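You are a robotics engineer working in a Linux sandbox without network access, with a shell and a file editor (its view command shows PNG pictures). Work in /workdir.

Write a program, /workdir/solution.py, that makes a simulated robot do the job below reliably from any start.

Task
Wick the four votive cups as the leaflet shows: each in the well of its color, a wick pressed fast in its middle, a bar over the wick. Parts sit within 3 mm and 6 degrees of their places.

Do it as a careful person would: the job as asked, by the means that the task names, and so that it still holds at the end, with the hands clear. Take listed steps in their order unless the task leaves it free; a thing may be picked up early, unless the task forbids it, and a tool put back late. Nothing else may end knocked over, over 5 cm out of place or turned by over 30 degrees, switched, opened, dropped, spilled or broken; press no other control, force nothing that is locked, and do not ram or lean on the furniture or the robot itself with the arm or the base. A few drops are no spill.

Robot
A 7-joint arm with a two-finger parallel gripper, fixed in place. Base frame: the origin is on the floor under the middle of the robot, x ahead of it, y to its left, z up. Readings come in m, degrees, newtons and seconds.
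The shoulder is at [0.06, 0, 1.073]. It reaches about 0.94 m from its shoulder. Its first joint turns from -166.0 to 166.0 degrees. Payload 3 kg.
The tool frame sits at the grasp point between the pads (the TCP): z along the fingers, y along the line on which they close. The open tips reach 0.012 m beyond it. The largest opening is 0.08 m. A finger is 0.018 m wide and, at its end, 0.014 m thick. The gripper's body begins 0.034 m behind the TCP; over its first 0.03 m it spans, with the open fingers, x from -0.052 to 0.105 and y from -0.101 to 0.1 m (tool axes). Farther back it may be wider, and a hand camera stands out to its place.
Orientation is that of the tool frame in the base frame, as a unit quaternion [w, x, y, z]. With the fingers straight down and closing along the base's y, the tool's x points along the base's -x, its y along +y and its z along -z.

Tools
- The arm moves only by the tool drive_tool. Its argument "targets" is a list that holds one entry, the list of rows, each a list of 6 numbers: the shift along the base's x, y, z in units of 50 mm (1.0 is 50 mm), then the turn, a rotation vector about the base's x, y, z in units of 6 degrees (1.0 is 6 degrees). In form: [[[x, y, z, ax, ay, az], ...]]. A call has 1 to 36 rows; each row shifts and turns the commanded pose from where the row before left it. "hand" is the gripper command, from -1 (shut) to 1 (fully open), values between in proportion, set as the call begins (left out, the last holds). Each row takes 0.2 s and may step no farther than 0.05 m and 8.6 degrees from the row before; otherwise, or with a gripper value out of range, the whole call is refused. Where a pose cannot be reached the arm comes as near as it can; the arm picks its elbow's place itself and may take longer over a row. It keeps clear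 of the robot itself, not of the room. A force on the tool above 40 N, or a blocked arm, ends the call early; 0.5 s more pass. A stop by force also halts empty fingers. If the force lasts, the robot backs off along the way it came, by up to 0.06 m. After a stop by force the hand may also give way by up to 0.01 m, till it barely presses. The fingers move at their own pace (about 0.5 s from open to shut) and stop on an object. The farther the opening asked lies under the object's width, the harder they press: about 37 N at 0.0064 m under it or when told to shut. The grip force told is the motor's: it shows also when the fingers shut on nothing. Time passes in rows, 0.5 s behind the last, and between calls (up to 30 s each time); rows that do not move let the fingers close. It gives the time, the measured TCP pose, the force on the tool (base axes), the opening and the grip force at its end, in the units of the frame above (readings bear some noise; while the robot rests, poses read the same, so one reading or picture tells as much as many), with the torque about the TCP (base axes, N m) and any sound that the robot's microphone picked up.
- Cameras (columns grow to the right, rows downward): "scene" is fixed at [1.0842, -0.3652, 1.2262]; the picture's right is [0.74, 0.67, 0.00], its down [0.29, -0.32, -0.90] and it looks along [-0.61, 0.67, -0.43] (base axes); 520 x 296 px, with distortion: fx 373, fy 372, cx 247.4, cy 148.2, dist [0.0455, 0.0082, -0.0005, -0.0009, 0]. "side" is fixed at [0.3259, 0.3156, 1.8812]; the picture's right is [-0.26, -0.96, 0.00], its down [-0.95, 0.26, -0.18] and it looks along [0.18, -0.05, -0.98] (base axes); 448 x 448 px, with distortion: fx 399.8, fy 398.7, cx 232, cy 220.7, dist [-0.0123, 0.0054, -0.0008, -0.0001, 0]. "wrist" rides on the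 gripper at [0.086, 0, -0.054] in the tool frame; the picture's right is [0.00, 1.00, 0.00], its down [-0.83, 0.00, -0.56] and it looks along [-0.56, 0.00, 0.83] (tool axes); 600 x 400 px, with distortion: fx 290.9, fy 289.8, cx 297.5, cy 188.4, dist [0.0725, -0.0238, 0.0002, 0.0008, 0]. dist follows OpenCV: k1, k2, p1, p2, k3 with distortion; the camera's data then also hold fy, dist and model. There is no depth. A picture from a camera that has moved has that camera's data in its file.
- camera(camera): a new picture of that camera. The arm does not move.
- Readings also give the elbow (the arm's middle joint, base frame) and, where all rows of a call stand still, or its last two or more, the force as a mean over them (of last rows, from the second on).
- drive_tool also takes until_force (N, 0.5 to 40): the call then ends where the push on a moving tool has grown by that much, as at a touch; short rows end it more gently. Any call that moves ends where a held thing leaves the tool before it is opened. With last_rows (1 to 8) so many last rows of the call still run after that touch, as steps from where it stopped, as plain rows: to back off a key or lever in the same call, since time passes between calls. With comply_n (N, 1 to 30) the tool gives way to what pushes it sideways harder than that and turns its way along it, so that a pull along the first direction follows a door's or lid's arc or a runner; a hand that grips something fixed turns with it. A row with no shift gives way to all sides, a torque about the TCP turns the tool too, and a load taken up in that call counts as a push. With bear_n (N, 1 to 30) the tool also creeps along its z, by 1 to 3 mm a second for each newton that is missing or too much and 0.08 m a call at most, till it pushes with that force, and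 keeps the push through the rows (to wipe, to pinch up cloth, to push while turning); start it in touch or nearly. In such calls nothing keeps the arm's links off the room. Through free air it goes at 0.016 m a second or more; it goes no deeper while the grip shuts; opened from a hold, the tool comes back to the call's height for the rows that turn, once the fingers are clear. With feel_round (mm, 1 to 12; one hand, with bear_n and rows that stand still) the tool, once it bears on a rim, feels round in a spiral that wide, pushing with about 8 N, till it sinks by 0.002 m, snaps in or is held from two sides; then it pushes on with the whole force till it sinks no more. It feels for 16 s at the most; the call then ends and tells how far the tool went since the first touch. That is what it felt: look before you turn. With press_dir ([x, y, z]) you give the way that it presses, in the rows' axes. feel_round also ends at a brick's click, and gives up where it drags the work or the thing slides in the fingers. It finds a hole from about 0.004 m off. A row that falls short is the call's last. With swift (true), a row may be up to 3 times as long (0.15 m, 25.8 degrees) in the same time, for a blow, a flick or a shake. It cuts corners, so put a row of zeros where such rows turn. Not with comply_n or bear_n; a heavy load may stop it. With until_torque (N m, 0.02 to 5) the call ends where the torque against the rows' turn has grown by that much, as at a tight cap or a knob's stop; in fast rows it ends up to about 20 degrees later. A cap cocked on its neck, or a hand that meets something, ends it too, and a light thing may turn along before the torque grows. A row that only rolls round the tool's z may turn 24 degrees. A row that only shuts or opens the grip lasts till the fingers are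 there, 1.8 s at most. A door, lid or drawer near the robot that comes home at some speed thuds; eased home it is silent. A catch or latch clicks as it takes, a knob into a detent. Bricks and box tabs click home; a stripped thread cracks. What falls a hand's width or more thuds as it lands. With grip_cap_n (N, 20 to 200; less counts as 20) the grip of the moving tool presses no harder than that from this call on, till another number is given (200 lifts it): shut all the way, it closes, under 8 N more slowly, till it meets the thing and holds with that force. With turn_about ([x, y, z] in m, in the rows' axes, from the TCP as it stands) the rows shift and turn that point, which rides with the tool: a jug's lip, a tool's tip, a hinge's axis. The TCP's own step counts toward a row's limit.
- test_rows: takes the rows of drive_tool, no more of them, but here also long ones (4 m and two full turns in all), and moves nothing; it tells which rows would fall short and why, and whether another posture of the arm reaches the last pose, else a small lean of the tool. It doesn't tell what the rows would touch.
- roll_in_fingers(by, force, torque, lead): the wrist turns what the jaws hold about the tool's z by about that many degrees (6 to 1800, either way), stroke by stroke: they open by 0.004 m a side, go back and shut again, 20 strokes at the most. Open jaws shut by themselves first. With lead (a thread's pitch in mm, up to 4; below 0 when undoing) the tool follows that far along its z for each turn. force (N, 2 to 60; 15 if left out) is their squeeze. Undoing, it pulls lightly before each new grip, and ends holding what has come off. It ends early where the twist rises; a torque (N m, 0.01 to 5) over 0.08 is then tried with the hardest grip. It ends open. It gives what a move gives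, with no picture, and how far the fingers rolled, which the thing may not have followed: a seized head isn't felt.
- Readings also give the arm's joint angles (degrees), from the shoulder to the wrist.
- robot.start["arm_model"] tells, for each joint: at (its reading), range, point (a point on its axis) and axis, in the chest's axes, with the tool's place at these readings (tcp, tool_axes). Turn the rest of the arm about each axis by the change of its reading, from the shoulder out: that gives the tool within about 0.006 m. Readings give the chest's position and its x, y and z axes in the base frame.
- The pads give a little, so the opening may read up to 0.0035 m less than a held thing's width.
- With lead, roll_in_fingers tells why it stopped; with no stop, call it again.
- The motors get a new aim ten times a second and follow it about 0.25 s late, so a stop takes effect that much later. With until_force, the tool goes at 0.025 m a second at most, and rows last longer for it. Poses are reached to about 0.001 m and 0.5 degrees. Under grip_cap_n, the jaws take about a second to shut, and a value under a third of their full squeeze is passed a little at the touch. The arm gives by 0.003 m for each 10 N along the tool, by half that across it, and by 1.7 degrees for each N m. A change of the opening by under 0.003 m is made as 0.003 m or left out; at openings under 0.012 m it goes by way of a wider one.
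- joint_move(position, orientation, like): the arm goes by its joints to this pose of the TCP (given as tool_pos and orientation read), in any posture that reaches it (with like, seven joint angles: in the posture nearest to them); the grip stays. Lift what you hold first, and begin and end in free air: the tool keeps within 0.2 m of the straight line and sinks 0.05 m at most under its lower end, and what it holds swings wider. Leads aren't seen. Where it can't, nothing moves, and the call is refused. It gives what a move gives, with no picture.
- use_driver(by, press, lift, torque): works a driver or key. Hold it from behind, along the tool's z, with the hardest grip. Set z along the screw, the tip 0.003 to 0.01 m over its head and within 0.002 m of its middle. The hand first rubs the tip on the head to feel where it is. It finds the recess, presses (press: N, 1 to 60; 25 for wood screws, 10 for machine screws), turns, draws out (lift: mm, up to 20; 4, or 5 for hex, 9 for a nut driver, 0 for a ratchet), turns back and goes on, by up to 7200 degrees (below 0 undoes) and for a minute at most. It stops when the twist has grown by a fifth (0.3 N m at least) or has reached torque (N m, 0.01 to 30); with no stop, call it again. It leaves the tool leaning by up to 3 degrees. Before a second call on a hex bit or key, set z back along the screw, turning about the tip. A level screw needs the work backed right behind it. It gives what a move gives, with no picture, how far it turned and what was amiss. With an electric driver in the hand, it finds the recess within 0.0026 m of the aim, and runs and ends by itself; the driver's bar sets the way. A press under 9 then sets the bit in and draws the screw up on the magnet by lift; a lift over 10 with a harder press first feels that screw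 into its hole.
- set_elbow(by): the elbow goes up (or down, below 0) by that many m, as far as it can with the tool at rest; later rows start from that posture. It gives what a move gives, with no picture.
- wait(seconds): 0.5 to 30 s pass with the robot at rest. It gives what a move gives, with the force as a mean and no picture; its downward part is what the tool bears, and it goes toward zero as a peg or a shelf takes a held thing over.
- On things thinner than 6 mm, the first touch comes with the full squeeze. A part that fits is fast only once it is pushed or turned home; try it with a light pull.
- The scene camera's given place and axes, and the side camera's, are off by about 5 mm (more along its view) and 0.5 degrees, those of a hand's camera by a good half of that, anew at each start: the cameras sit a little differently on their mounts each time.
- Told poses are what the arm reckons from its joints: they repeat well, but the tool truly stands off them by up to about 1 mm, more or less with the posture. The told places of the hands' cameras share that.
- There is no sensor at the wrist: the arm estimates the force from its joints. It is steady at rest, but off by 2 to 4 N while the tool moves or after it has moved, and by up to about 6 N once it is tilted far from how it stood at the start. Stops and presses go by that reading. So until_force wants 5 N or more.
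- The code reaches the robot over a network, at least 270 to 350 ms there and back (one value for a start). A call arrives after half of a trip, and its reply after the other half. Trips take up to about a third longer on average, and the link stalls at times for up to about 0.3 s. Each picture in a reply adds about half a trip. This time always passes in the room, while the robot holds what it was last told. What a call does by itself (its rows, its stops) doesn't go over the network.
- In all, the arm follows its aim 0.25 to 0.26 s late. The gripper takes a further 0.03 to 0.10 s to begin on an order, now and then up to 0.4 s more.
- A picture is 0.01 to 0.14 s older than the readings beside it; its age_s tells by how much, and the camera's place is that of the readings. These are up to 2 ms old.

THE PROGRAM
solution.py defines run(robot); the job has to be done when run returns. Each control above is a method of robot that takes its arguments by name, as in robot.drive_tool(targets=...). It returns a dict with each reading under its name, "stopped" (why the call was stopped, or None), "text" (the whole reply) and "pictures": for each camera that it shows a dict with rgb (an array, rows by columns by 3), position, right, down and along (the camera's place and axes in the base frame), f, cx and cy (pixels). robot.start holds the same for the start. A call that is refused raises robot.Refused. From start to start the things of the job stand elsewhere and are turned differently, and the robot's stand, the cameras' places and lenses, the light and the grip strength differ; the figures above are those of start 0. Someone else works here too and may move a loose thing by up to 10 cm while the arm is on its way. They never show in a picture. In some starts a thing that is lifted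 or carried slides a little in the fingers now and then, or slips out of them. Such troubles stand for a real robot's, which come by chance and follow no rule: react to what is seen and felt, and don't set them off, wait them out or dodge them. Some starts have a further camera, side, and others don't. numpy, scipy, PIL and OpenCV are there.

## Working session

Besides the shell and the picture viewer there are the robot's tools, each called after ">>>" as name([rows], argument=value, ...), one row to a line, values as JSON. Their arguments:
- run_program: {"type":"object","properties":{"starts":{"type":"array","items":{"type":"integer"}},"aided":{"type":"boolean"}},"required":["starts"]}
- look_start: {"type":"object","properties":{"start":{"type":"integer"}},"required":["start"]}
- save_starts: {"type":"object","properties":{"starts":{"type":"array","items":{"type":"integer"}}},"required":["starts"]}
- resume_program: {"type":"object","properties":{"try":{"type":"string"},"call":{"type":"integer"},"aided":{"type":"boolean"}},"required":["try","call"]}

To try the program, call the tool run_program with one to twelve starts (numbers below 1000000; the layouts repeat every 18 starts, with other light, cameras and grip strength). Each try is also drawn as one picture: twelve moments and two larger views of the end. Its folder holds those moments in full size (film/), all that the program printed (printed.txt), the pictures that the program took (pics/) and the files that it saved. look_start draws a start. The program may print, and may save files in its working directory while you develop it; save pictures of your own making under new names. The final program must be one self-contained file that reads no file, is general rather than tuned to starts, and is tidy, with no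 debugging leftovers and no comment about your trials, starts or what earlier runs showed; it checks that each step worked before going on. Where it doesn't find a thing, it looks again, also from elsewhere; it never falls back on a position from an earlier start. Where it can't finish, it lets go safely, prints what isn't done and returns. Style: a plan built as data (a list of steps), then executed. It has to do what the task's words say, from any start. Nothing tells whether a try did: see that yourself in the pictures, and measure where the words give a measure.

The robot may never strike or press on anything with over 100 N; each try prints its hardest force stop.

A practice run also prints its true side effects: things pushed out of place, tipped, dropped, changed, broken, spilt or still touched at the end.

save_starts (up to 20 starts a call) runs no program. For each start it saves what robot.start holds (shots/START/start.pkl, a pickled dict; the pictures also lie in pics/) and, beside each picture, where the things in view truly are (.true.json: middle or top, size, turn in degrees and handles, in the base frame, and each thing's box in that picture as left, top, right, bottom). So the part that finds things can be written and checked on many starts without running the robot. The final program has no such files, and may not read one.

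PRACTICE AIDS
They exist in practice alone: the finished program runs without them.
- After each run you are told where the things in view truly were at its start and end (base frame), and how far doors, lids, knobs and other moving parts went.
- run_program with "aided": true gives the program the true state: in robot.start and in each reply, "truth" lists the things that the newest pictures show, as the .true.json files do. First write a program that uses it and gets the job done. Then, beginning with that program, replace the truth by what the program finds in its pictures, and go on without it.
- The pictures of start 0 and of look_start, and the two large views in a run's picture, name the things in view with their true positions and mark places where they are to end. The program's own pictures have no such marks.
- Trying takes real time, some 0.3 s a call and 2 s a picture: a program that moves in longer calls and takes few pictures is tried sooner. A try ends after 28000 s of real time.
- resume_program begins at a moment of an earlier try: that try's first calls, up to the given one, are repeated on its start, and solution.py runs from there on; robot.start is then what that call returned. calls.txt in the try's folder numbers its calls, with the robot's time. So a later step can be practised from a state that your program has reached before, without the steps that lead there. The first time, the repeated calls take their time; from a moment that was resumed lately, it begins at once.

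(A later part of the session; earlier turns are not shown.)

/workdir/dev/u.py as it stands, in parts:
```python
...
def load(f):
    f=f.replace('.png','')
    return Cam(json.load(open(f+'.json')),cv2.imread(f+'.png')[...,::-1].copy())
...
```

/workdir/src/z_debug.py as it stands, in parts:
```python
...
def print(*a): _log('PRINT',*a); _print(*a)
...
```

```bash
cd /workdir && grep -n -E "PRINT|STOP|lift_elbow|set_down|search|stock|feel_in" runs/035_start68/out.txt | cut -c1-330 | head -50
```

```text
3:  48.0 #21   stock + <cup green [0.127  0.5006 0.792  0.    ] s0.80 m0> <wick  [0.481 0.56  0.74  0.   ] s0.93 m0> <wick  [0.5187 0.5991 0.74   0.    ] s0.85 m0> <bar  [ 0.5484  0.4074  0.754  86.    ] s0.70 m0> <bar  [ 0.594   0.5121  0.754  82.    ] s0.88 m0> <bar  [  0.4665   0.4772   0.754  136.    ] s0.86 m0> -
4:  48.0 #21   stock + <cup blue [-0.1153  0.6208  0.792   0.    ] s0.89 m0> -
5:  48.0 #21   stock + <wick  [0.6072 0.6932 0.74   0.    ] s0.65 m0> <bar  [ 0.6393  0.3701  0.754  50.    ] s0.88 m0> -
6:  48.0 #21   stock + <wick  [0.7187 0.454  0.74   0.    ] s0.81 m0> -
7:  48.0 #21   > search [0.2946 0.4734 0.932 ]
8:  64.0 #27     stock + <cup white [0.0542 0.3802 0.792  0.    ] s0.95 m0> -
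9:  82.0 #35     stock + <cup red [-0.0596  0.3708  0.792   0.    ] s0.89 m0> -
24: 193.7 #74   STOP stopped in row 7: the force on the tool changed by as much as was asked; the commanded pose now lies on the row's line, as far along as the tool got [] [0.3319, 0.637, 0.7973] [1.1, -2.3, -0.7] 0.0556 [52.7, 47.7, 16.6, 91.2, -18.0, 43.6, 81.5]
25: 201.4 #75   STOP stopped in row 2: it sank and bears again, or is held from two sides; the commanded pose is now the measured one [] [0.3333, 0.6356, 0.7919] [0.5, 0.1, -2.2] 0.0556 [52.1, 48.1, 16.8, 91.7, -17.6, 42.3, 79.9]
26: 201.4 #75   = feel_in 10 4 -> None
59: 278.2 #117   STOP stopped in row 6: the force on the tool changed by as much as was asked; the commanded pose now lies on the row's line, as far along as the tool got [] [0.3185, 0.465, 0.8004] [-0.5, 0.9, 1.6] 0.0555 [40.9, 27.0, 18.2, 129.5, -18.8, 26.0, 78.1]
60: 282.6 #118   STOP stopped in row 2: it sank and bears again, or is held from two sides; the commanded pose is now the measured one [] [0.3206, 0.4652, 0.7925] [-0.6, 0.3, 0.6] 0.0555 [41.6, 28.2, 17.1, 129.0, -19.6, 25.2, 78.8]
61: 282.6 #118   = feel_in 10 4 -> None
76: 318.0 #137 PRINT red cup: the cup does not show in the fingers
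88: 337.3 #149   > search [0.6066 0.6929 0.74   0.     0.     0.    ]
147: 488.3 #242   > set_down
162: 527.0 #263   STOP stopped in row 6: the force on the tool changed by as much as was asked; the commanded pose now lies on the row's line, as far along as the tool got [] [0.3226, 0.4659, 0.8288] [-0.9, -1.0, 1.8] 0.0016 [49.3, 22.1, 10.6, 130.3, -8.5, 28.1, 70.9]
168: 543.2 #274   STOP stopped in row 8: the force on the tool changed by as much as was asked; the commanded pose now lies on the row's line, as far along as the tool got [] [0.3227, 0.4657, 0.8277] [0.4, 0.2, 1.2] 0.0016 [49.3, 22.2, 10.5, 130.3, -8.5, 28.0, 70.9]
174: 559.1 #285   STOP stopped in row 8: the force on the tool changed by as much as was asked; the commanded pose now lies on the row's line, as far along as the tool got [] [0.3222, 0.4656, 0.827] [0.5, 0.3, -0.3] 0.002 [49.3, 22.3, 10.5, 130.3, -8.6, 27.9, 71.0]
185: 591.1 #307   STOP stopped in row 8: the force on the tool changed by as much as was asked; the commanded pose now lies on the row's line, as far along as the tool got [] [0.3217, 0.4656, 0.8276] [-0.2, 0.6, 0.6] 0.0016 [49.4, 22.2, 10.6, 130.3, -8.6, 27.9, 71.0]
191: 607.0 #318   STOP stopped in row 8: the force on the tool changed by as much as was asked; the commanded pose now lies on the row's line, as far along as the tool got [] [0.3213, 0.4659, 0.8275] [1.2, 1.6, -0.2] 0.0016 [49.4, 22.2, 10.5, 130.3, -8.6, 28.0, 71.1]
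197: 623.5 #329   STOP stopped in row 8: the force on the tool changed by as much as was asked; the commanded pose now lies on the row's line, as far along as the tool got [] [0.3214, 0.4659, 0.828] [0.2, -0.1, 0.8] 0.0016 [49.4, 22.2, 10.6, 130.3, -8.6, 28.0, 71.1]
203: 639.5 #340   STOP stopped in row 8: the force on the tool changed by as much as was asked; the commanded pose now lies on the row's line, as far along as the tool got [] [0.3211, 0.4663, 0.8277] [-0.4, 0.3, 1.1] 0.0016 [49.5, 22.3, 10.5, 130.2, -8.6, 28.1, 71.2]
209: 656.2 #351   STOP stopped in row 8: the force on the tool changed by as much as was asked; the commanded pose now lies on the row's line, as far along as the tool got [] [0.3211, 0.466, 0.827] [-0.2, 0.6, 1.7] 0.002 [49.5, 22.3, 10.5, 130.3, -8.7, 28.0, 71.2]
220: 689.0 #373   STOP stopped in row 8: the force on the tool changed by as much as was asked; the commanded pose now lies on the row's line, as far along as the tool got [] [0.3207, 0.4659, 0.8275] [-0.9, -0.5, 0.2] 0.0016 [49.6, 22.2, 10.5, 130.3, -8.7, 28.1, 71.3]
226: 706.6 #384   STOP stopped in row 8: the force on the tool changed by as much as was asked; the commanded pose now lies on the row's line, as far along as the tool got [] [0.3208, 0.4664, 0.8276] [-0.7, -0.4, 0.3] 0.0016 [49.6, 22.2, 10.5, 130.2, -8.8, 28.1, 71.3]
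240: 739.8 #404   > set_down
243: 756.7 #409     STOP None ['out of reach, approached as far as the arm can: row 7 (row 7: joint 5, 6 at its end (1 is at the shoulder); short by 0.005 m and 3.0 degrees)'] [0.1273, 0.4818, 0.9245] [0.0, 0.2, -0.5] 0.0264 [74.7, 18.7, 12.9, 114.9, 163.8, -32.6, -149.6]
244: 758.0 #410     = lift_elbow -> None
245: 759.4 #411     STOP None ['out of reach, approached as far as the arm can: row 3 (row 3: joint 5, 6 at its end (1 is at the shoulder); short by 0.009 m and 6.0 degrees)'] [0.1272, 0.4815, 0.9241] [0.0, 0.8, 0.3] 0.0264 [74.6, 18.8, 13.1, 114.9, 163.5, -32.7, -149.8]
246: 760.6 #412     = lift_elbow -> None
247: 762.0 #413     STOP None ['out of reach, approached as far as the arm can: row 3 (row 3: joint 5, 6 at its end (1 is at the shoulder); short by 0.008 m and 6.0 degrees)'] [0.1272, 0.4814, 0.9245] [-0.3, 0.5, -0.2] 0.0264 [74.6, 18.7, 13.1, 114.9, 163.5, -32.7, -149.7]
248: 763.2 #414     = lift_elbow -> None
249: 763.2 #414 PRINT wick in the red cup: the arm does not get where it should
252: 764.7 #415     STOP None ['out of reach, approached as far as the arm can: row 3 (row 3: joint 5, 6 at its end (1 is at the shoulder); short by 0.008 m and 6.0 degrees)'] [0.1275, 0.4813, 0.9235] [0.0, 0.9, 0.1] 0.0264 [74.6, 18.8, 13.1, 114.9, 163.4, -32.6, -149.7]
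253: 765.8 #416     = lift_elbow -> None
254: 767.3 #417     STOP None ['out of reach, approached as far as the arm can: row 3 (row 3: joint 5, 6 at its end (1 is at the shoulder); short by 0.009 m and 6.0 degrees)'] [0.1282, 0.4811, 0.9247] [-0.7, 1.3, 0.6] 0.0264 [74.0, 18.6, 13.5, 115.0, 163.6, -32.6, -150.5]
255: 768.5 #418     = lift_elbow -> None
256: 769.9 #419     STOP None ['out of reach, approached as far as the arm can: row 3 (row 3: joint 5, 6 at its end (1 is at the shoulder); short by 0.008 m and 5.0 degrees)'] [0.1282, 0.481, 0.9237] [-0.6, 0.8, 1.0] 0.0264 [74.0, 18.7, 13.5, 115.1, 163.5, -32.5, -150.5]
257: 771.1 #420     = lift_elbow -> None
258: 771.1 #420 PRINT wick in the red cup: the arm does not get where it should
261: 772.6 #421     STOP None ['out of reach, approached as far as the arm can: row 3 (row 3: joint 5, 6 at its end (1 is at the shoulder); short by 0.009 m and 6.0 degrees)'] [0.1283, 0.481, 0.9246] [-0.5, 0.9, 0.4] 0.0264 [74.0, 18.6, 13.5, 115.0, 163.6, -32.6, -150.5]
262: 773.7 #422     = lift_elbow -> None
263: 775.1 #423     STOP None ['out of reach, approached as far as the arm can: row 3 (row 3: joint 5, 6 at its end (1 is at the shoulder); short by 0.008 m and 5.0 degrees)'] [0.1284, 0.4809, 0.9246] [-0.3, 1.4, 0.0] 0.0264 [73.2, 18.6, 14.0, 115.1, 164.3, -32.4, -151.3]
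264: 776.3 #424     = lift_elbow -> None
265: 777.8 #425     STOP None ['out of reach, approached as far as the arm can: row 3 (row 3: joint 5, 6 at its end (1 is at the shoulder); short by 0.009 m and 6.0 degrees)'] [0.1286, 0.4808, 0.9237] [0.0, 1.0, 0.4] 0.0264 [73.6, 18.7, 13.8, 115.1, 163.6, -32.5, -151.1]
266: 778.9 #426     = lift_elbow -> None
267: 778.9 #426 PRINT wick in the red cup: the arm does not get where it should
270: 780.4 #427     STOP None ['out of reach, approached as far as the arm can: row 3 (row 3: joint 5, 6 at its end (1 is at the shoulder); short by 0.009 m and 6.0 degrees)'] [0.129, 0.4806, 0.9235] [0.0, 1.3, 0.4] 0.0264 [73.5, 18.7, 13.9, 115.1, 163.6, -32.4, -151.1]
271: 781.5 #428     = lift_elbow -> None
```

```bash
cd /workdir && cat dev/ds.py dev/m.py; ls runs/035_start54 runs/035_start54/pics | head -30; head -c 1500 runs/035_start54/log.json; tail -5 runs/035_start68/calls.txt | cut -c1-300
```

```text
import json,glob,numpy as np,cv2
def entries(run):
    L=json.load(open(run+'/log.json')); fs=sorted(f for f in glob.glob(run+'/pics/*_wrist.png') if '/000_' not in f)
    assert len(L)==len(fs),(run,len(L),len(fs))
    for l,f in zip(L,fs): l['file']=f
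    return L
def picture(f):
    d=json.load(open(f.replace('.png','.json'))); d['rgb']=cv2.imread(f)[...,::-1].copy(); return d
RUNS=sorted(glob.glob('runs/033_*')+glob.glob('runs/034_*')+glob.glob('runs/016_*'))
def things(run):
    T={}
    for l in entries(run):
        if l['tag'] in('survey','plate'):
            for t in l['truth']: T[(t['name'],tuple(np.round(t['centre'],2)))]=t
    return list(T.values())
import sys,cv2,numpy as np
# m.py out cols scale files...
out,cols,sc=sys.argv[1],int(sys.argv[2]),float(sys.argv[3])
ims=[]
for f in sys.argv[4:]:
    im=cv2.imread(f); im=cv2.resize(im,None,fx=sc,fy=sc,interpolation=cv2.INTER_CUBIC if sc>1 else cv2.INTER_AREA)
    cv2.putText(im,f.split('/')[-1][:-4],(3,14),0,0.5,(0,255,255),1); ims.append(im)
H=max(i.shape[0] for i in ims);W=max(i.shape[1] for i in ims)
ims=[cv2.copyMakeBorder(i,0,H-i.shape[0],0,W-i.shape[1],0) for i in ims]
while len(ims)%cols: ims.append(ims[0]*0)
cv2.imwrite(out,np.vstack([np.hstack(ims[i:i+cols]) for i in range(0,len(ims),cols)]))
runs/035_start54:
calls.txt
film
film.png
log.json
mount.json
out.txt
pics
printed.txt
solution.py

runs/035_start54/pics:
000_scene.json
000_scene.png
000_side.json
000_side.png
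000_wrist.json
000_wrist.png
002_wrist.json
002_wrist.png
005_wrist.json
005_wrist.png
007_wrist.json
007_wrist.png
010_wrist.json
010_wrist.png
013_wrist.json
013_wrist.png
015_wrist.json
015_wrist.png
[{"tag": "x", "n": 2, "truth": [{"name": "pouring plate", "centre": [0.602, 0.407, 0.75], "size": [0.35, 0.11, 0.02], "yaw": 94.0, "tilt": 0, "foot_top_z": [0.74, 0.76]}, {"name": "white votive cup", "centre": [0.293, 0.68, 0.766], "size": [0.056, 0.056, 0.052], "yaw": 23.0, "tilt": 0, "foot_top_z": [0.74, 0.792]}, {"name": "votive wick", "centre": [0.762, 0.277, 0.777], "size": [0.02, 0.02, 0.075], "yaw": -44.0, "tilt": 0, "foot_top_z": [0.74, 0.815]}, {"name": "centering bar", "centre": [0.657, 0.154, 0.747], "size": [0.074, 0.016, 0.014], "yaw": 17.0, "tilt": 0, "foot_top_z": [0.74, 0.754]}, {"name": "green votive cup", "centre": [0.422, 0.274, 0.766], "size": [0.056, 0.056, 0.052], "yaw": -146.0, "tilt": 0, "foot_top_z": [0.74, 0.792]}, {"name": "votive wick", "centre": [0.798, 0.257, 0.777], "size": [0.02, 0.02, 0.075], "yaw": -55.0, "tilt": 0, "foot_top_z": [0.74, 0.815]}, {"name": "centering bar", "centre": [0.862, 0.343, 0.747], "size": [0.074, 0.016, 0.014], "yaw": 164.0, "tilt": 0, "foot_top_z": [0.74, 0.754]}, {"name": "blue votive cup", "centre": [0.44, 0.625, 0.766], "size": [0.056, 0.056, 0.052], "yaw": -111.0, "tilt": 0, "foot_top_z": [0.74, 0.792]}, {"name": "votive wick", "centre": [0.838, 0.134, 0.777], "size": [0.02, 0.02, 0.075], "yaw": -11.0, "tilt": 0, "foot_top_z": [0.74, 0.815]}, {"name": "centering bar", "centre": [0.725, 0.007, 0.747], "size": [0.074, 0.016, 0.014], "yaw": 51.0, "tilt": 0, "foot_top_z": [0.74, 0.754]}, {"name": "red votive cup", "cen525 909.7 s set_elbow
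526 911.1 s drive_tool
527 912.4 s set_elbow
528 913.8 s drive_tool
529 915.0 s set_elbow
```

```bash
cd /workdir && sed -n 66,250p runs/035_start68/out.txt | cut -c1-200 | grep -v -E "m cup q|press_and_pull" | head -120; python3 - <<'E'
import json,pickle
L=json.load(open('runs/035_start68/log.json'))
for l in L[-14:]: print(l['n'],l['tool_pos'],l['joint angles'])
s=pickle.load(open('shots/0/start.pkl','rb'))
print(s['arm_model'])
E
```

```text
 295.7 #124     m whole cup q0.77 d [-0.1  0.3 -0.1  0.  -0.1 -0. ] tool [-0.6  0.  88.7] err [-0.  -1.6 -0.1] tilt 0
 298.5 #126     m whole cup q0.69 d [ 0.1  0.5 -0.2  0.  -0.  -0. ] tool [-1.  -0.1 22.9] err [ 0.1 -1.1 -0.2] tilt 0
 303.8 #129     m whole cup q0.58 d [-0.4 -0.   0.   0.  -0.   0.1] tool [ -0.7   0.1 -12.1] err [-0.4 -1.1  0. ] tilt 0
 303.8 #129   < approach -> True
 307.4 #131   = pick_up <cup red [-0.0604  0.3699  0.792   0.    ] s0.90 m0> <g 105 t0 a0 w0.056> -> True
 313.5 #133   m plate q0.84 d [ 0.2  0.4 -0.  -0.   0.   0. ] tool  err [-1.1 -0.6  0.1] tilt 0
 316.2 #134   > line_up  0.0007
 316.2 #135     m whole cup q0.44 d [ 3.1 -1.2 -1.4  0.  -0.3 -0.4] tool [ -3.2  -0.2 -10.6] err [ 2.  -1.  -2.6] tilt 0
 316.2 #135     m plate q0.77 d [-0.   0.   0.   0.1  0.   0. ] tool  err [-1.2 -0.5  0.2] tilt 0
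 318.0 #137     m whole cup q0.36 d [ 1.5 -0.4 -0.9  0.  -0.  -0. ] tool [ -1.9   0.5 -11.3] err [ 0.4 -1.  -1.2] tilt 0
 318.0 #137 PRINT red cup: the cup does not show in the fingers
 320.8 #138 > seat_cup red
 323.1 #140   m plate q0.85 d [-0.3 -0.2 -0.2  0.   0.   0. ] tool  err [-1.5 -0.7  0. ] tilt 0
 325.7 #141   > line_up  0.0007
 325.7 #142     m whole cup q0.61 d [ 1.9 -0.8  0.2  0.  -0.4 -0.2] tool [ -2.    0.4 -12.1] err [ 1.3 -0.8 -0.2] tilt 0
 325.7 #142     m plate q0.75 d [0.2 0.  0.2 0.  0.  0. ] tool  err [-1.3 -0.7  0.2] tilt 0
 327.6 #144     m whole cup q0.54 d [ 2.1 -0.9 -0.2  0.   0.  -0.3] tool [ -2.1   0.3 -12. ] err [ 0.7 -1.2 -0.7] tilt 0
 327.6 #144     m plate q0.78 d [ 0.1 -0.1  0.1 -0.   0.   0. ] tool  err [-1.2 -0.8  0.3] tilt 0
 327.6 #144   < line_up -> [ 0.3147  0.3788  0.8233  0.      0.0305 -0.2637]
 334.4 #147   > inspect red
 337.3 #149     m plate q0.89 d [-0.1  0.1 -0.2 -0.   0.   0. ] tool  err [-1.3 -0.7  0. ] tilt 0
 337.3 #149 > fix_wick white
 337.3 #149   > search [0.6066 0.6929 0.74   0.     0.     0.    ]
 349.6 #155   > approach <wick  [0.4793 0.56   0.74   0.    ] s0.93 m0> <g 60 t0 a0 w0.0024>
 353.6 #157     m wick q0.84 d [ 0.1  0.3 -0.   0.   0.1  0.1] tool [ -0.3   0.4 167. ] err [-0.2 -1.4 -0. ] tilt 0
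 356.5 #159     m wick q0.82 d [ 0.1 -0.2  0.   0.  -0.  -0.1] tool [ -0.8   0.3 102.3] err [-0.1 -1.6  0. ] tilt 0
 361.9 #162     m wick q0.87 d [-0.2  0.1  0.   0.  -0.1 -0.3] tool [-1.3  1.1 68.1] err [-0.3 -1.5  0. ] tilt 0
 361.9 #162   < approach -> True
 365.5 #164   = pick_up <wick  [0.4787 0.5595 0.74   0.    ] s0.93 m0> <g 60 t0 a0 w0.0024> -> True
 370.2 #166   m plate q0.89 d [-0.  -0.4  0.  -0.   0.   0. ] tool  err [-1.3 -1.1  0. ] tilt 0
 370.2 #166   > line_up  0.0010
 370.2 #167     m wick q0.47 d [ 2.9 -1.2 -0.4  0.   0.1  0.1] tool [-2.9 -0.3 67.3] err [-0.1 -1.3  1.4] tilt 0
 372.6 #169     m wick q0.56 d [-0.3 -1.1 -0.2  0.  -0.5 -0. ] tool [-0.1 -0.6 67. ] err [-3.1 -1.4  1.8] tilt 0
 374.4 #171     m wick q0.52 d [ 0.4 -1.4 -0.4  0.  -0.7  0.1] tool [-0.5 -0.6 67.7] err [-1.7 -1.8  1.2] tilt 0
 374.4 #171   < line_up -> [ 0.3353  0.6352  0.8222  0.     -0.7124  0.0841]
 408.8 #193   > inspect white
 411.4 #195     m plate q0.91 d [-0.1  0.1  0.   0.   0.   0. ] tool  err [-1.4 -1.   0. ] tilt 0
 411.4 #195 > fix_wick green
 411.4 #195   > approach <wick  [0.5176 0.5989 0.74   0.    ] s0.92 m0> <g 60 t0 a0 w0.0024>
 416.1 #197     m wick q0.90 d [-0.5 -0.2 -0.   0.   0.   0.1] tool [ -1.2  -0.4 167.1] err [-0.6 -2.1 -0. ] tilt 0
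 419.1 #199     m wick q0.89 d [ 0.3  0.1  0.   0.  -0.  -0.1] tool [ -1.1   0.5 101.7] err [-0.3 -2.1  0. ] tilt 0
 424.3 #202     m wick q0.71 d [ 0.1  0.   0.   0.  -0.1 -0.2] tool [-1.3  0.7 67. ] err [-0.1 -2.   0. ] tilt 0
 424.3 #202   < approach -> True
 427.9 #204   = pick_up <wick  [0.5179 0.599  0.74   0.    ] s0.92 m0> <g 60 t0 a0 w0.0024> -> True
 432.6 #206   m plate q0.86 d [-0.  -0.2  0.2  0.   0.   0. ] tool [ 12.  -42.2 129.8] err [-1.5 -1.2  0.2] tilt 0
 432.6 #206   > line_up  0.0010
 432.6 #207     m wick q0.69 d [ 0.9 -1.3 -0.1  0.  -1.4 -0.1] tool [-1.3 -0.5 67.2] err [-2.2 -1.5  0.9] tilt 0
 435.0 #209     m wick q0.67 d [ 1.4 -1.3 -0.4  0.  -1.1  0.1] tool [-1.4 -0.4 67.4] err [-1.6 -1.6  0.4] tilt 0
 435.0 #209   < line_up -> [ 0.3274  0.5504  0.8224  0.     -1.0873  0.0826]
 469.1 #231   > inspect green
 471.7 #233     m plate q0.90 d [ 0.1  0.  -0.  -0.   0.   0. ] tool [ 11.4 -42.6 124.7] err [-1.4 -1.2  0.2] tilt 0
 471.7 #233 > fix_wick blue
 471.7 #233   > approach <wick  [0.7179 0.4539 0.74   0.    ] s0.85 m0> <g 30 t10 a0 w0.0024>
 476.5 #235     m wick q0.89 d [-0.3  0.  -0.   0.   0.2  0.1] tool [ 11.6   2.  166.2] err [-1.6 -1.7 -0. ] tilt 0
 479.4 #237     m wick q0.70 d [-0.1  0.2  0.   0.   0.  -0. ] tool [ 11.1   0.7 100.3] err [-1.7 -1.5  0. ] tilt 0
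 484.6 #240     m wick q0.77 d [-0.2 -0.3  0.   0.  -0.1 -0.1] tool [10.8  0.8 66.6] err [-1.9 -1.8  0. ] tilt 0
 484.6 #240   < approach -> True
 488.3 #242   = pick_up <wick  [0.7161 0.4542 0.74   0.    ] s0.88 m0> <g 30 t10 a0 w0.0024> -> True
 488.3 #242   > set_down
 488.3 #242     = free_spot -> <wick  [ 0.5131  0.5595  0.74   46.3082] s0.90 m0>
 499.4 #246   > approach <wick  [0.5131 0.5595 0.74   0.    ] s0.90 m0> <g 45 t0 a0 w0.0024>
 502.3 #248     m wick q0.82 d [-0.5 -0.  -0.   0.   0.   0. ] tool [ -2.4   0.9 167.2] err [-0.5 -1.8 -0. ] tilt 0
 505.3 #250     m wick q0.70 d [-0.  -0.2  0.   0.  -0.  -0. ] tool [ -0.4   0.7 101.7] err [-0.5 -2.1  0. ] tilt 0
 510.6 #253     m wick q0.74 d [-0.3  0.4  0.   0.   0.1  0.1] tool [-0.8  1.2 66.9] err [-0.9 -1.6  0. ] tilt 0
 510.6 #253   < approach -> True
 514.2 #255   = pick_up <wick  [0.5131 0.5614 0.74   0.    ] s0.90 m0> <g 45 t0 a0 w0.0024> -> True
 518.4 #257   m plate q0.92 d [ 0.1  0.5 -0.2 -0.   0.   0. ] tool [ 11.7  43.6 130.3] err [-1.3 -0.7 -0. ] tilt 0
 518.4 #257   > line_up  0.0010
 518.4 #258     m wick q0.86 d [-1.2 -0.2  0.2  0.  -0.  -0. ] tool [ 1.2  0.1 66.7] err [-3.1  0.1  2.5] tilt 0
 520.8 #260     m wick q0.91 d [-1.2 -0.1  0.5  0.   0.1  0. ] tool [ 1.4  0.3 66.4] err [-3.  0.  3.] tilt 0
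 522.7 #261   < line_up -> [0.32   0.465  0.824  0.     0.1103 0.0072]
 527.0 #263   STOP stopped in row 6: the force on the tool changed by as much as was asked; the commanded pose now lies on the row's line, as far along as the tool got [] [0.3226, 0.4659, 0.8288] [-0.
 543.2 #274   STOP stopped in row 8: the force on the tool changed by as much as was asked; the commanded pose now lies on the row's line, as far along as the tool got [] [0.3227, 0.4657, 0.8277] [0.4
 559.1 #285   STOP stopped in row 8: the force on the tool changed by as much as was asked; the commanded pose now lies on the row's line, as far along as the tool got [] [0.3222, 0.4656, 0.827] [0.5,
 591.1 #307   STOP stopped in row 8: the force on the tool changed by as much as was asked; the commanded pose now lies on the row's line, as far along as the tool got [] [0.3217, 0.4656, 0.8276] [-0.
 607.0 #318   STOP stopped in row 8: the force on the tool changed by as much as was asked; the commanded pose now lies on the row's line, as far along as the tool got [] [0.3213, 0.4659, 0.8275] [1.2
 623.5 #329   STOP stopped in row 8: the force on the tool changed by as much as was asked; the commanded pose now lies on the row's line, as far along as the tool got [] [0.3214, 0.4659, 0.828] [0.2,
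 639.5 #340   STOP stopped in row 8: the force on the tool changed by as much as was asked; the commanded pose now lies on the row's line, as far along as the tool got [] [0.3211, 0.4663, 0.8277] [-0.
 656.2 #351   STOP stopped in row 8: the force on the tool changed by as much as was asked; the commanded pose now lies on the row's line, as far along as the tool got [] [0.3211, 0.466, 0.827] [-0.2,
 689.0 #373   STOP stopped in row 8: the force on the tool changed by as much as was asked; the commanded pose now lies on the row's line, as far along as the tool got [] [0.3207, 0.4659, 0.8275] [-0.
 706.6 #384   STOP stopped in row 8: the force on the tool changed by as much as was asked; the commanded pose now lies on the row's line, as far along as the tool got [] [0.3208, 0.4664, 0.8276] [-0.
 720.2 #393   > inspect blue
 722.9 #395     m plate q0.91 d [-0.  0.  0.  0.  0.  0.] tool [ 12.4  43.6 124.6] err [-1.3 -0.7 -0. ] tilt 0
 722.9 #395 > fix_wick red
 722.9 #395   > approach <wick  [0.6058 0.693  0.74   0.    ] s0.77 m0> <g 60 t38 a0 w0.0024>
 728.0 #397     m wick q0.82 d [0.  0.3 0.  0.  0.  0. ] tool  err [-1.4 -3.2  0. ] tilt 0
 730.8 #399     m wick q0.80 d [-0.1  0.2  0.   0.  -0.1 -0.1] tool [40.2  0.5 88.4] err [-1.4 -3.1  0. ] tilt 0
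 736.1 #402     m wick q0.84 d [-0.4 -0.1  0.   0.   0.1  0.1] tool [41.  -0.  52.9] err [-1.9 -3.2  0. ] tilt 0
 736.1 #402   < approach -> True
 739.8 #404   = pick_up <wick  [0.6051 0.6928 0.74   0.    ] s0.85 m0> <g 60 t38 a0 w0.0024> -> True
 739.8 #404   > set_down
 739.8 #404     = free_spot -> <wick  [ 0.1398  0.5037  0.74   -0.802 ] s0.90 m0>
 752.9 #408   > approach <wick  [0.1398 0.5037 0.74   0.    ] s0.90 m0> <g 75 t0 a0 w0.0024>
 756.7 #409     STOP None ['out of reach, approached as far as the arm can: row 7 (row 7: joint 5, 6 at its end (1 is at the shoulder); short by 0.005 m and 3.0 degrees)'] [0.1273, 0.4818, 0.9245] [0.
 758.0 #410     = lift_elbow -> None
 759.4 #411     STOP None ['out of reach, approached as far as the arm can: row 3 (row 3: joint 5, 6 at its end (1 is at the shoulder); short by 0.009 m and 6.0 degrees)'] [0.1272, 0.4815, 0.9241] [0.
 760.6 #412     = lift_elbow -> None
 762.0 #413     STOP None ['out of reach, approached as far as the arm can: row 3 (row 3: joint 5, 6 at its end (1 is at the shoulder); short by 0.008 m and 6.0 degrees)'] [0.1272, 0.4814, 0.9245] [-0
 763.2 #414     = lift_elbow -> None
 763.2 #414 PRINT wick in the red cup: the arm does not get where it should
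 763.2 #414 > fix_wick red
358 [0.3207, 0.4662, 0.8279] [49.5, 22.2, 10.5, 130.3, -8.7, 28.1, 71.2]
360 [0.3207, 0.466, 0.8309] [49.4, 21.8, 10.6, 130.4, -8.5, 28.4, 71.1]
366 [0.3209, 0.4663, 0.8251] [49.7, 22.6, 10.3, 130.2, -8.9, 27.8, 71.4]
369 [0.3208, 0.4662, 0.8285] [49.5, 22.1, 10.5, 130.3, -8.7, 28.1, 71.2]
371 [0.3207, 0.4662, 0.8308] [49.5, 21.8, 10.6, 130.3, -8.5, 28.4, 71.1]
377 [0.3206, 0.4662, 0.8254] [49.7, 22.5, 10.4, 130.2, -8.9, 27.8, 71.4]
380 [0.3209, 0.4665, 0.8271] [49.6, 22.3, 10.5, 130.2, -8.8, 28.1, 71.3]
382 [0.3209, 0.4663, 0.8301] [49.5, 21.9, 10.6, 130.3, -8.6, 28.4, 71.2]
388 [0.3207, 0.4663, 0.8248] [49.7, 22.6, 10.4, 130.2, -8.9, 27.8, 71.4]
391 [0.3211, 0.4662, 0.827] [49.6, 22.3, 10.4, 130.2, -8.8, 28.1, 71.3]
395 [0.3217, 0.4645, 0.8848] [47.9, 14.6, 12.5, 130.8, -5.7, 35.1, 69.0]
397 [0.5746, 0.6406, 0.8854] [32.2, 53.9, 21.6, 82.7, -29.6, 10.3, 7.4]
399 [0.5949, 0.6739, 0.8348] [35.9, 67.6, 21.7, 65.0, -28.3, 13.9, 3.6]
402 [0.6053, 0.6936, 0.807] [39.1, 78.0, 23.0, 49.3, -26.5, 18.9, -0.6]
{'at': [11.86, -21.75, 1.26, 150.14, 0.59, 51.61, 12.66], 'range': [[-164.0, 164.0], [-99.0, 99.0], [-164.0, 164.0], [6.0, 174.0], [-164.0, 164.0], [-33.0, 179.0], [-209.0, 119.0]], 'point': [[0.06, 0.0, 0.0], [0.06, 0.0, 0.0], [-0.0546, -0.0241, 0.2935], [0.02, -0.0065, 0.3241], [0.3634, 0.0715, 0.1502], [0.3634, 0.0715, 0.1502], [0.4493, 0.0908, 0.0432]], 'axis': [[0.0, 0.0, 1.0], [-0.2055, 0.9787, 0.0], [-0.3627, -0.0761, 0.9288], [-0.2255, 0.9742, -0.0082], [0.7647, 0.1718, -0.621], [-0.2192, 0.9757, -0.0001], [0.0, -0.0001, -1.0]], 'slides': [False, False, False, False, False, False, False], 'tcp': [0.4493, 0.0908, -0.0568], 'tool_axes': [[-1.0, -0.0001, 0.0], [-0.0001, 1.0, -0.0001], [0.0, -0.0001, -1.0]]}
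```

```bash
cd /workdir && cat > dev/t10.py <<'E'
import json,sys,numpy as np
from scipy.spatial.transform import Rotation as R
run=sys.argv[1]; a,b=int(sys.argv[2]),int(sys.argv[3])
L=json.load(open(run+'/log.json'))
for l in L:
    if not a<=l['n']<=b or not l['truth']: continue
    p=np.array(l['tool_pos']); s=''
    for t in l['truth']:
        c=np.array(t['centre'])
        if np.hypot(*(c-p)[:2])<0.02 and 'plate' not in t['name']:
            s+=' | %s d=%s z=%s tilt %s'%(t['name'].split()[-1],np.round((c-p)*1000,0),t['foot_top_z'],t['tilt'])
    print(l['n'],l['tool_pos'],l['opening'],s)
E
python3 dev/t10.py runs/035_start68 250 395; sed -n 160,180p runs/035_start68/out.txt | cut -c1-200
```

```text
250 [0.514, 0.5611, 0.8419] 0.0264  | wick d=[  0.   2. -65.] z=[0.74, 0.815] tilt 0
253 [0.5136, 0.561, 0.8069] 0.0264  | wick d=[  0.   2. -30.] z=[0.74, 0.815] tilt 0
257 [0.3211, 0.4643, 0.8903] 0.002  | cup d=[   1.    1. -112.] z=[0.752, 0.804] tilt 0 | wick d=[  2.  -0. -32.] z=[0.821, 0.896] tilt 0
258 [0.3211, 0.4643, 0.8903] 0.002  | cup d=[   1.    1. -112.] z=[0.752, 0.804] tilt 0 | wick d=[  2.  -0. -31.] z=[0.821, 0.896] tilt 0
260 [0.3212, 0.4651, 0.8905] 0.0016  | cup d=[   1.   -0. -112.] z=[0.752, 0.804] tilt 0 | wick d=[  2.  -0. -32.] z=[0.821, 0.896] tilt 0
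267 [0.3225, 0.4656, 0.8255] 0.002  | cup d=[ -1.   0. -47.] z=[0.752, 0.804] tilt 0 | wick d=[ -1.   0. -29.] z=[0.758, 0.834] tilt 3
270 [0.3227, 0.4652, 0.8277] 0.002  | cup d=[ -1.   1. -50.] z=[0.752, 0.804] tilt 0 | wick d=[ -1.   1. -31.] z=[0.76, 0.835] tilt 2
272 [0.3231, 0.4654, 0.8307] 0.002  | cup d=[ -1.   1. -53.] z=[0.752, 0.804] tilt 0 | wick d=[ -1.   1. -31.] z=[0.762, 0.838] tilt 2
278 [0.3227, 0.4656, 0.8255] 0.002  | cup d=[ -1.  -1. -47.] z=[0.752, 0.804] tilt 0 | wick d=[ -1.   0. -29.] z=[0.758, 0.833] tilt 0
281 [0.3223, 0.4654, 0.8279] 0.002  | cup d=[ -0.  -0. -50.] z=[0.752, 0.804] tilt 0 | wick d=[ -0.  -0. -29.] z=[0.761, 0.837] tilt 1
283 [0.3221, 0.4657, 0.8311] 0.002  | cup d=[ -0.  -1. -53.] z=[0.752, 0.804] tilt 0 | wick d=[ -0.  -1. -30.] z=[0.764, 0.839] tilt 1
289 [0.322, 0.4655, 0.8249] 0.002  | cup d=[  0.  -2. -47.] z=[0.752, 0.804] tilt 0 | wick d=[  0.   1. -29.] z=[0.758, 0.833] tilt 0
292 [0.322, 0.4657, 0.8269] 0.002  | cup d=[  0.  -2. -49.] z=[0.752, 0.804] tilt 0 | wick d=[  0.   0. -29.] z=[0.76, 0.836] tilt 0
294 [0.322, 0.4655, 0.8302] 0.002  | cup d=[  0.  -2. -52.] z=[0.752, 0.804] tilt 0 | wick d=[  0.   1. -29.] z=[0.763, 0.839] tilt 0
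300 [0.3219, 0.4655, 0.8249] 0.002  | cup d=[  0.  -1. -47.] z=[0.752, 0.804] tilt 0 | wick d=[  0.  -1. -29.] z=[0.758, 0.833] tilt 1
303 [0.3218, 0.4656, 0.8275] 0.002  | cup d=[  0.   0. -49.] z=[0.752, 0.804] tilt 0 | wick d=[  0.   0. -30.] z=[0.76, 0.835] tilt 0
305 [0.3218, 0.4657, 0.8308] 0.002  | cup d=[  0.   0. -53.] z=[0.752, 0.804] tilt 0 | wick d=[  0.   0. -31.] z=[0.762, 0.837] tilt 0
311 [0.322, 0.4658, 0.8256] 0.002  | cup d=[  0.  -1. -48.] z=[0.752, 0.804] tilt 0 | wick d=[  0.   0. -30.] z=[0.758, 0.833] tilt 0
314 [0.3218, 0.4656, 0.8276] 0.002  | cup d=[  0.   0. -50.] z=[0.752, 0.804] tilt 0 | wick d=[  0.   0. -31.] z=[0.76, 0.835] tilt 1
316 [0.3217, 0.4659, 0.831] 0.002  | cup d=[  0.   0. -53.] z=[0.752, 0.804] tilt 0 | wick d=[  0.   0. -31.] z=[0.762, 0.837] tilt 1
322 [0.3216, 0.4656, 0.8248] 0.002  | cup d=[  0.   0. -47.] z=[0.752, 0.804] tilt 0 | wick d=[ -1.   0. -29.] z=[0.758, 0.833] tilt 0
325 [0.3213, 0.4658, 0.8281] 0.002  | cup d=[  1.  -1. -50.] z=[0.752, 0.804] tilt 0 | wick d=[ -0.   0. -30.] z=[0.76, 0.836] tilt 1
327 [0.3213, 0.466, 0.8308] 0.002  | cup d=[  1.  -1. -53.] z=[0.752, 0.804] tilt 0 | wick d=[ -0.   0. -31.] z=[0.762, 0.838] tilt 1
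333 [0.3213, 0.4658, 0.8248] 0.002  | cup d=[  1.   0. -47.] z=[0.752, 0.804] tilt 0 | wick d=[  1.   0. -29.] z=[0.758, 0.833] tilt 1
336 [0.3212, 0.4661, 0.8272] 0.002  | cup d=[  1.  -0. -49.] z=[0.752, 0.804] tilt 0 | wick d=[  1.   1. -29.] z=[0.76, 0.836] tilt 1
338 [0.3211, 0.466, 0.8303] 0.002  | cup d=[  1.   0. -52.] z=[0.752, 0.804] tilt 0 | wick d=[  1.   1. -30.] z=[0.763, 0.838] tilt 1
344 [0.3213, 0.466, 0.8248] 0.002  | cup d=[  1.  -1. -47.] z=[0.752, 0.804] tilt 0 | wick d=[  1.   0. -29.] z=[0.758, 0.833] tilt 0
347 [0.3212, 0.466, 0.8273] 0.002  | cup d=[  1.  -1. -49.] z=[0.752, 0.804] tilt 0 | wick d=[  1.   0. -29.] z=[0.761, 0.836] tilt 1
349 [0.3209, 0.4658, 0.8301] 0.002  | cup d=[  1.  -1. -52.] z=[0.752, 0.804] tilt 0 | wick d=[  1.   0. -30.] z=[0.763, 0.838] tilt 1
355 [0.321, 0.4662, 0.8255] 0.002  | cup d=[  1.  -1. -47.] z=[0.752, 0.804] tilt 0 | wick d=[  1.  -0. -30.] z=[0.758, 0.833] tilt 0
358 [0.3207, 0.4662, 0.8279] 0.002  | cup d=[  1.  -1. -50.] z=[0.752, 0.804] tilt 0 | wick d=[  1.  -0. -30.] z=[0.761, 0.836] tilt 0
360 [0.3207, 0.466, 0.8309] 0.002  | cup d=[  1.  -1. -53.] z=[0.752, 0.804] tilt 0 | wick d=[  1.   0. -30.] z=[0.763, 0.838] tilt 0
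366 [0.3209, 0.4663, 0.8251] 0.002  | cup d=[  1.  -0. -47.] z=[0.752, 0.804] tilt 0 | wick d=[  1.   1. -29.] z=[0.758, 0.833] tilt 1
369 [0.3208, 0.4662, 0.8285] 0.002  | cup d=[  1.  -1. -50.] z=[0.752, 0.804] tilt 0 | wick d=[  1.   1. -29.] z=[0.761, 0.837] tilt 1
371 [0.3207, 0.4662, 0.8308] 0.002  | cup d=[  1.  -1. -53.] z=[0.752, 0.804] tilt 0 | wick d=[  1.  -0. -31.] z=[0.763, 0.838] tilt 1
377 [0.3206, 0.4662, 0.8254] 0.002  | cup d=[  1.  -0. -47.] z=[0.752, 0.804] tilt 0 | wick d=[  1.  -0. -30.] z=[0.758, 0.833] tilt 0
380 [0.3209, 0.4665, 0.8271] 0.002  | cup d=[  1.  -1. -49.] z=[0.752, 0.804] tilt 0 | wick d=[  1.  -1. -30.] z=[0.76, 0.835] tilt 1
382 [0.3209, 0.4663, 0.8301] 0.002  | cup d=[  1.  -0. -52.] z=[0.752, 0.804] tilt 0 | wick d=[  1.   1. -31.] z=[0.762, 0.837] tilt 1
388 [0.3207, 0.4663, 0.8248] 0.002  | cup d=[  1.  -0. -47.] z=[0.752, 0.804] tilt 0 | wick d=[  1.   1. -29.] z=[0.758, 0.833] tilt 0
391 [0.3211, 0.4662, 0.827] 0.002  | cup d=[  1.  -1. -47.] z=[0.754, 0.806] tilt 0 | wick d=[  1.  -0. -30.] z=[0.76, 0.835] tilt 0
395 [0.3217, 0.4645, 0.8848] 0.0179  | cup d=[   0.    2. -107.] z=[0.752, 0.804] tilt 0 | wick d=[  0.   3. -89.] z=[0.758, 0.833] tilt 1
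 520.8 #260     m cup q0.80 d [-0.8  0.3 -0.1  0.   0.   0. ] tool [ 0.7  0.1 86.5] err [-1.4 -0.2 -0.1] tilt 0
 522.7 #261   < line_up -> [0.32   0.465  0.824  0.     0.1103 0.0072]
 527.0 #263   STOP stopped in row 6: the force on the tool changed by as much as was asked; the commanded pose now lies on the row's line, as far along as the tool got [] [0.3226, 0.4659, 0.8288] [-0.
 531.6 #266   > press_and_pull blue 0.0030
 531.6 #267     m cup q0.73 d [-0.4  0.8  0.2  0.   0.2  0.4] tool [ 1.6  0.5 21.7] err [-1.  -0.7  0.2] tilt 0
 536.2 #270     m cup q0.72 d [-0.6  1.3  0.   0.   0.2  0.4] tool [ 1.9  0.7 23.4] err [-1.1 -0.2  0. ] tilt 0
 538.4 #272     m cup q0.79 d [-0.6  1.2  0.2  0.   0.2 -0.1] tool [ 1.9  0.6 26.6] err [-1.2 -0.3  0.2] tilt 0
 538.4 #272   < press_and_pull -> False
 543.2 #274   STOP stopped in row 8: the force on the tool changed by as much as was asked; the commanded pose now lies on the row's line, as far along as the tool got [] [0.3227, 0.4657, 0.8277] [0.4
 547.8 #277   > press_and_pull blue 0.0025
 547.8 #278     m cup q0.74 d [-1.  -0.3  0.1  0.   0.1  0.3] tool [ 2.  -0.6 21.2] err [-1.6 -0.8  0.1] tilt 0
 552.0 #281     m cup q0.72 d [-1.  -0.2  0.   0.  -0.2 -0.2] tool [ 1.9 -0.4 23.7] err [-1.5 -0.6  0. ] tilt 0
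 554.3 #283     m cup q0.77 d [-1.2  0.1  0.   0.  -0.1 -0.3] tool [ 1.7 -0.5 26.9] err [-1.7 -0.4  0. ] tilt 0
 554.3 #283   < press_and_pull -> False
 559.1 #285   STOP stopped in row 8: the force on the tool changed by as much as was asked; the commanded pose now lies on the row's line, as far along as the tool got [] [0.3222, 0.4656, 0.827] [0.5,
 563.5 #288   > press_and_pull blue 0.0020
 563.5 #289     m cup q0.75 d [-0.4 -0.5  0.1  0.   0.1  0.4] tool [ 0.8 -1.  20.9] err [-1.   0.   0.1] tilt 0
 567.8 #292     m cup q0.70 d [-0.8 -0.5 -0.2  0.   0.  -0.3] tool [ 1.  -1.  22.8] err [-1.4  0.  -0.2] tilt 0
 570.1 #294     m cup q0.73 d [-0.7 -0.6 -0.1  0.   0.  -0.3] tool [ 1.  -1.1 26.2] err [-1.3 -0.1 -0.1] tilt 0
 570.1 #294   < press_and_pull -> False
 579.3 #299   > press_and_pull blue 0.0030
```

```bash
cd /workdir && grep -n -E "fix_wick|PRINT|STOP" runs/035_start58/out.txt | cut -c1-120 | head -30; for s in 54 58 59 68; do echo $s; grep -E "fix_wick|< press_and_pull" runs/035_start$s/out.txt | awk '{printf "%s", ($4=="fix_wick")? "\n":substr($NF,1,1)}' | head -5; echo; done
```

```text
22:  79.8 #38   STOP stopped in row 8: the force on the tool changed by as much as was asked; the commanded pose now lie
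41: 120.9 #61   STOP stopped in row 7: the force on the tool changed by as much as was asked; the commanded pose now lie
42: 124.2 #62   STOP stopped in row 2: it sank and bears again, or is held from two sides; the commanded pose is now the
60: 159.9 #83   STOP stopped in row 8: the force on the tool changed by as much as was asked; the commanded pose now lie
82: 219.3 #110 > fix_wick white
156: 443.2 #262   PRINT The wick in the white cup is pressed home, but did not stand the trial pull.
159: 449.9 #266 > fix_wick green
223: 635.9 #392   STOP stopped in row 8: the force on the tool changed by as much as was asked; the commanded pose now l
234: 675.3 #418   PRINT The wick in the green cup is pressed home, but did not stand the trial pull.
237: 682.0 #422 > fix_wick blue
264: 745.2 #463 > fix_wick red
312: 850.9 #529   STOP stopped in row 16: the force on the tool changed by as much as was asked; the commanded pose now 
359: 945.6 #585   STOP stopped in row 16: the force on the tool changed by as much as was asked; the commanded pose now 
392:1027.8 #629   STOP stopped in row 16: the force on the tool changed by as much as was asked; the commanded pose now 
395:1039.1 #635 PRINT All four cups are wicked.
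54

T
T
FFFFFFT
58

FFFFFFFFFFFF
FFFFFFFFFFFF
FT
FT
59

T
FT
FFFFFFFT
68

FT
FT
FFFFFFFFFFFT
```

```bash
cd /workdir && python3 dev/t10.py runs/035_start58 118 200 | cut -c1-170; python3 dev/t10.py runs/035_start58 428 505 | cut -c1-170
```

```text
121 [-0.1166, 0.6636, 0.89] 0.002  | cup d=[  -1.   -1. -112.] z=[0.752, 0.804] tilt 0 | wick d=[ -0.   0. -29.] z=[0.823, 0.899] tilt 0
122 [-0.1166, 0.6636, 0.89] 0.002  | cup d=[  -1.   -1. -112.] z=[0.752, 0.804] tilt 0 | wick d=[ -0.   0. -29.] z=[0.824, 0.899] tilt 0
124 [-0.1176, 0.6624, 0.8899] 0.002  | cup d=[  -0.    1. -112.] z=[0.752, 0.804] tilt 0 | wick d=[ -0.   1. -29.] z=[0.823, 0.899] tilt 0
130 [-0.1178, 0.6618, 0.825] 0.002  | cup d=[ -0.   1. -47.] z=[0.752, 0.804] tilt 0 | wick d=[ -0.   0. -29.] z=[0.758, 0.833] tilt 0
133 [-0.1178, 0.6619, 0.8274] 0.002  | cup d=[ -0.   1. -49.] z=[0.752, 0.804] tilt 0 | wick d=[ -0.   0. -29.] z=[0.76, 0.835] tilt 0
135 [-0.1179, 0.6619, 0.8304] 0.002  | cup d=[ -0.   1. -52.] z=[0.752, 0.804] tilt 0 | wick d=[ -0.   0. -29.] z=[0.763, 0.838] tilt 0
141 [-0.1179, 0.6618, 0.8254] 0.002  | cup d=[ -0.   1. -47.] z=[0.752, 0.804] tilt 0 | wick d=[ -0.   1. -29.] z=[0.758, 0.833] tilt 0
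144 [-0.1179, 0.6622, 0.8289] 0.002  | cup d=[ -0.   1. -51.] z=[0.752, 0.804] tilt 0 | wick d=[ -0.   1. -30.] z=[0.761, 0.837] tilt 0
146 [-0.118, 0.6624, 0.8316] 0.002  | cup d=[  0.   1. -54.] z=[0.752, 0.804] tilt 0 | wick d=[  0.   1. -30.] z=[0.764, 0.839] tilt 0
152 [-0.1175, 0.6619, 0.8257] 0.002  | cup d=[ -1.   1. -48.] z=[0.752, 0.804] tilt 0 | wick d=[ -1.   1. -30.] z=[0.758, 0.833] tilt 0
155 [-0.1172, 0.6617, 0.8279] 0.002  | cup d=[ -1.   1. -50.] z=[0.752, 0.804] tilt 0 | wick d=[ -1.   1. -30.] z=[0.76, 0.835] tilt 0
157 [-0.1175, 0.6616, 0.8317] 0.002  | cup d=[ -1.   1. -54.] z=[0.752, 0.804] tilt 0 | wick d=[ -1.   0. -31.] z=[0.764, 0.839] tilt 0
163 [-0.1174, 0.6617, 0.8251] 0.002  | cup d=[  0.   1. -47.] z=[0.752, 0.804] tilt 0 | wick d=[ -1.   1. -29.] z=[0.758, 0.833] tilt 0
166 [-0.1178, 0.662, 0.8274] 0.002  | cup d=[ -0.   2. -49.] z=[0.752, 0.804] tilt 0 | wick d=[ -0.   1. -29.] z=[0.76, 0.835] tilt 0
168 [-0.1178, 0.6622, 0.8302] 0.002  | cup d=[ -0.   2. -52.] z=[0.752, 0.804] tilt 0 | wick d=[ -0.   1. -29.] z=[0.763, 0.838] tilt 0
174 [-0.1173, 0.6625, 0.8253] 0.002  | cup d=[  0.   2. -47.] z=[0.752, 0.804] tilt 0 | wick d=[ -1.   1. -29.] z=[0.758, 0.833] tilt 0
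177 [-0.1176, 0.6615, 0.8283] 0.002  | cup d=[  1.   3. -50.] z=[0.752, 0.804] tilt 0 | wick d=[ -0.   1. -29.] z=[0.761, 0.836] tilt 0
179 [-0.1176, 0.6617, 0.8306] 0.002  | cup d=[  1.   2. -53.] z=[0.752, 0.804] tilt 0 | wick d=[ -0.   0. -30.] z=[0.763, 0.838] tilt 0
185 [-0.1176, 0.6625, 0.8254] 0.002  | cup d=[  1.   2. -47.] z=[0.752, 0.804] tilt 0 | wick d=[ -0.   1. -29.] z=[0.758, 0.833] tilt 0
188 [-0.1174, 0.6621, 0.8272] 0.002  | cup d=[  0.   2. -49.] z=[0.752, 0.804] tilt 0 | wick d=[ -1.   1. -29.] z=[0.76, 0.835] tilt 1
190 [-0.1174, 0.6621, 0.8307] 0.002  | cup d=[  0.   2. -53.] z=[0.752, 0.804] tilt 0 | wick d=[ -1.   1. -30.] z=[0.763, 0.838] tilt 0
196 [-0.1177, 0.6619, 0.8252] 0.002  | cup d=[ -0.   2. -47.] z=[0.752, 0.804] tilt 0 | wick d=[ -0.   1. -29.] z=[0.758, 0.833] tilt 0
199 [-0.1177, 0.6617, 0.8273] 0.002  | cup d=[ -0.   2. -49.] z=[0.752, 0.804] tilt 0 | wick d=[ -0.   1. -29.] z=[0.76, 0.835] tilt 0
429 [0.5335, 0.5181, 0.8074] 0.026  | wick d=[ -0.  -1. -30.] z=[0.74, 0.815] tilt 0
433 [0.0549, 0.6658, 0.8897] 0.002  | cup d=[  -1.    0. -112.] z=[0.752, 0.804] tilt 0 | wick d=[ -1.   0. -31.] z=[0.821, 0.897] tilt 1
434 [0.0549, 0.6658, 0.8897] 0.002  | cup d=[  -1.    0. -112.] z=[0.752, 0.804] tilt 0 | wick d=[  0.   0. -31.] z=[0.821, 0.897] tilt 1
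436 [0.0525, 0.6667, 0.8899] 0.002  | cup d=[   2.   -1. -112.] z=[0.752, 0.804] tilt 0 | wick d=[ -1.   0. -31.] z=[0.821, 0.897] tilt 1
438 [0.0534, 0.6659, 0.8898] 0.002  | cup d=[   1.    0. -112.] z=[0.752, 0.804] tilt 0 | wick d=[ -0.   0. -31.] z=[0.821, 0.897] tilt 1
445 [0.0535, 0.666, 0.825] 0.002  | cup d=[ -1.   0. -47.] z=[0.752, 0.804] tilt 0 | wick d=[  1.   0. -29.] z=[0.758, 0.833] tilt 0
448 [0.0529, 0.6659, 0.8272] 0.002  | cup d=[  0.   0. -49.] z=[0.752, 0.804] tilt 0 | wick d=[  0.   0. -28.] z=[0.761, 0.837] tilt 1
450 [0.0531, 0.6657, 0.8308] 0.002  | cup d=[ -0.   0. -53.] z=[0.752, 0.804] tilt 0 | wick d=[ -0.   0. -28.] z=[0.765, 0.84] tilt 1
456 [0.0532, 0.6661, 0.8257] 0.002  | cup d=[  2.  -0. -48.] z=[0.752, 0.804] tilt 0 | wick d=[ -0.  -0. -31.] z=[0.758, 0.833] tilt 0
459 [0.0529, 0.6662, 0.8283] 0.002  | cup d=[  1.  -0. -47.] z=[0.755, 0.807] tilt 0 | wick d=[  0.  -0. -29.] z=[0.761, 0.836] tilt 0
463 [0.0548, 0.6669, 0.8848] 0.018  | cup d=[  -1.   -1. -107.] z=[0.752, 0.804] tilt 0 | wick d=[ -2.   0. -89.] z=[0.758, 0.833] tilt 1
465 [0.2748, 0.7292, 0.9065] 0.026  | wick d=[  -1.   -1. -129.] z=[0.74, 0.815] tilt 0
467 [0.2756, 0.7271, 0.8419] 0.026  | wick d=[ -2.   1. -65.] z=[0.74, 0.815] tilt 0
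470 [0.2738, 0.7285, 0.8078] 0.026  | wick d=[  0.  -1. -31.] z=[0.74, 0.815] tilt 0
474 [0.1406, 0.6682, 0.8896] 0.002  | wick d=[ -1.  -2. -31.] z=[0.821, 0.897] tilt 0 | cup d=[  -1.   -1. -112.] z=[0.752, 0.804] tilt 0
475 [0.1406, 0.6682, 0.8896] 0.002  | wick d=[ -1.  -2. -31.] z=[0.822, 0.897] tilt 0 | cup d=[  -1.   -1. -112.] z=[0.752, 0.804] tilt 0
477 [0.1398, 0.6687, 0.8897] 0.002  | wick d=[  0.  -2. -31.] z=[0.822, 0.897] tilt 0 | cup d=[   0.   -2. -112.] z=[0.752, 0.804] tilt 0
483 [0.1395, 0.6695, 0.8254] 0.002  | wick d=[ -1.  -1. -29.] z=[0.758, 0.833] tilt 0 | cup d=[  1.  -2. -47.] z=[0.752, 0.804] tilt 0
486 [0.1395, 0.6692, 0.8273] 0.002  | wick d=[  1.  -2. -29.] z=[0.76, 0.835] tilt 0 | cup d=[  1.  -2. -49.] z=[0.752, 0.804] tilt 0
488 [0.1397, 0.6691, 0.8304] 0.002  | wick d=[  0.  -2. -30.] z=[0.763, 0.838] tilt 0 | cup d=[  0.  -2. -52.] z=[0.752, 0.804] tilt 0
494 [0.1393, 0.6688, 0.8253] 0.002  | wick d=[ -0.  -2. -29.] z=[0.758, 0.833] tilt 0 | cup d=[ -0.  -2. -47.] z=[0.752, 0.804] tilt 0
497 [0.1396, 0.6691, 0.8282] 0.002  | wick d=[  0.  -2. -30.] z=[0.761, 0.836] tilt 0 | cup d=[  0.  -2. -47.] z=[0.755, 0.807] tilt 0
501 [0.1407, 0.6672, 0.8856] 0.018  | wick d=[ -1.  -0. -91.] z=[0.758, 0.833] tilt 0 | cup d=[  -1.   -0. -108.] z=[0.752, 0.804] tilt 0
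503 [0.5897, 0.3591, 1.0007] 0.018 
505 [0.3622, 0.5326, 0.8593] 0.034  | bar d=[  -1.   -1. -112.] z=[0.74, 0.754] tilt 0
```

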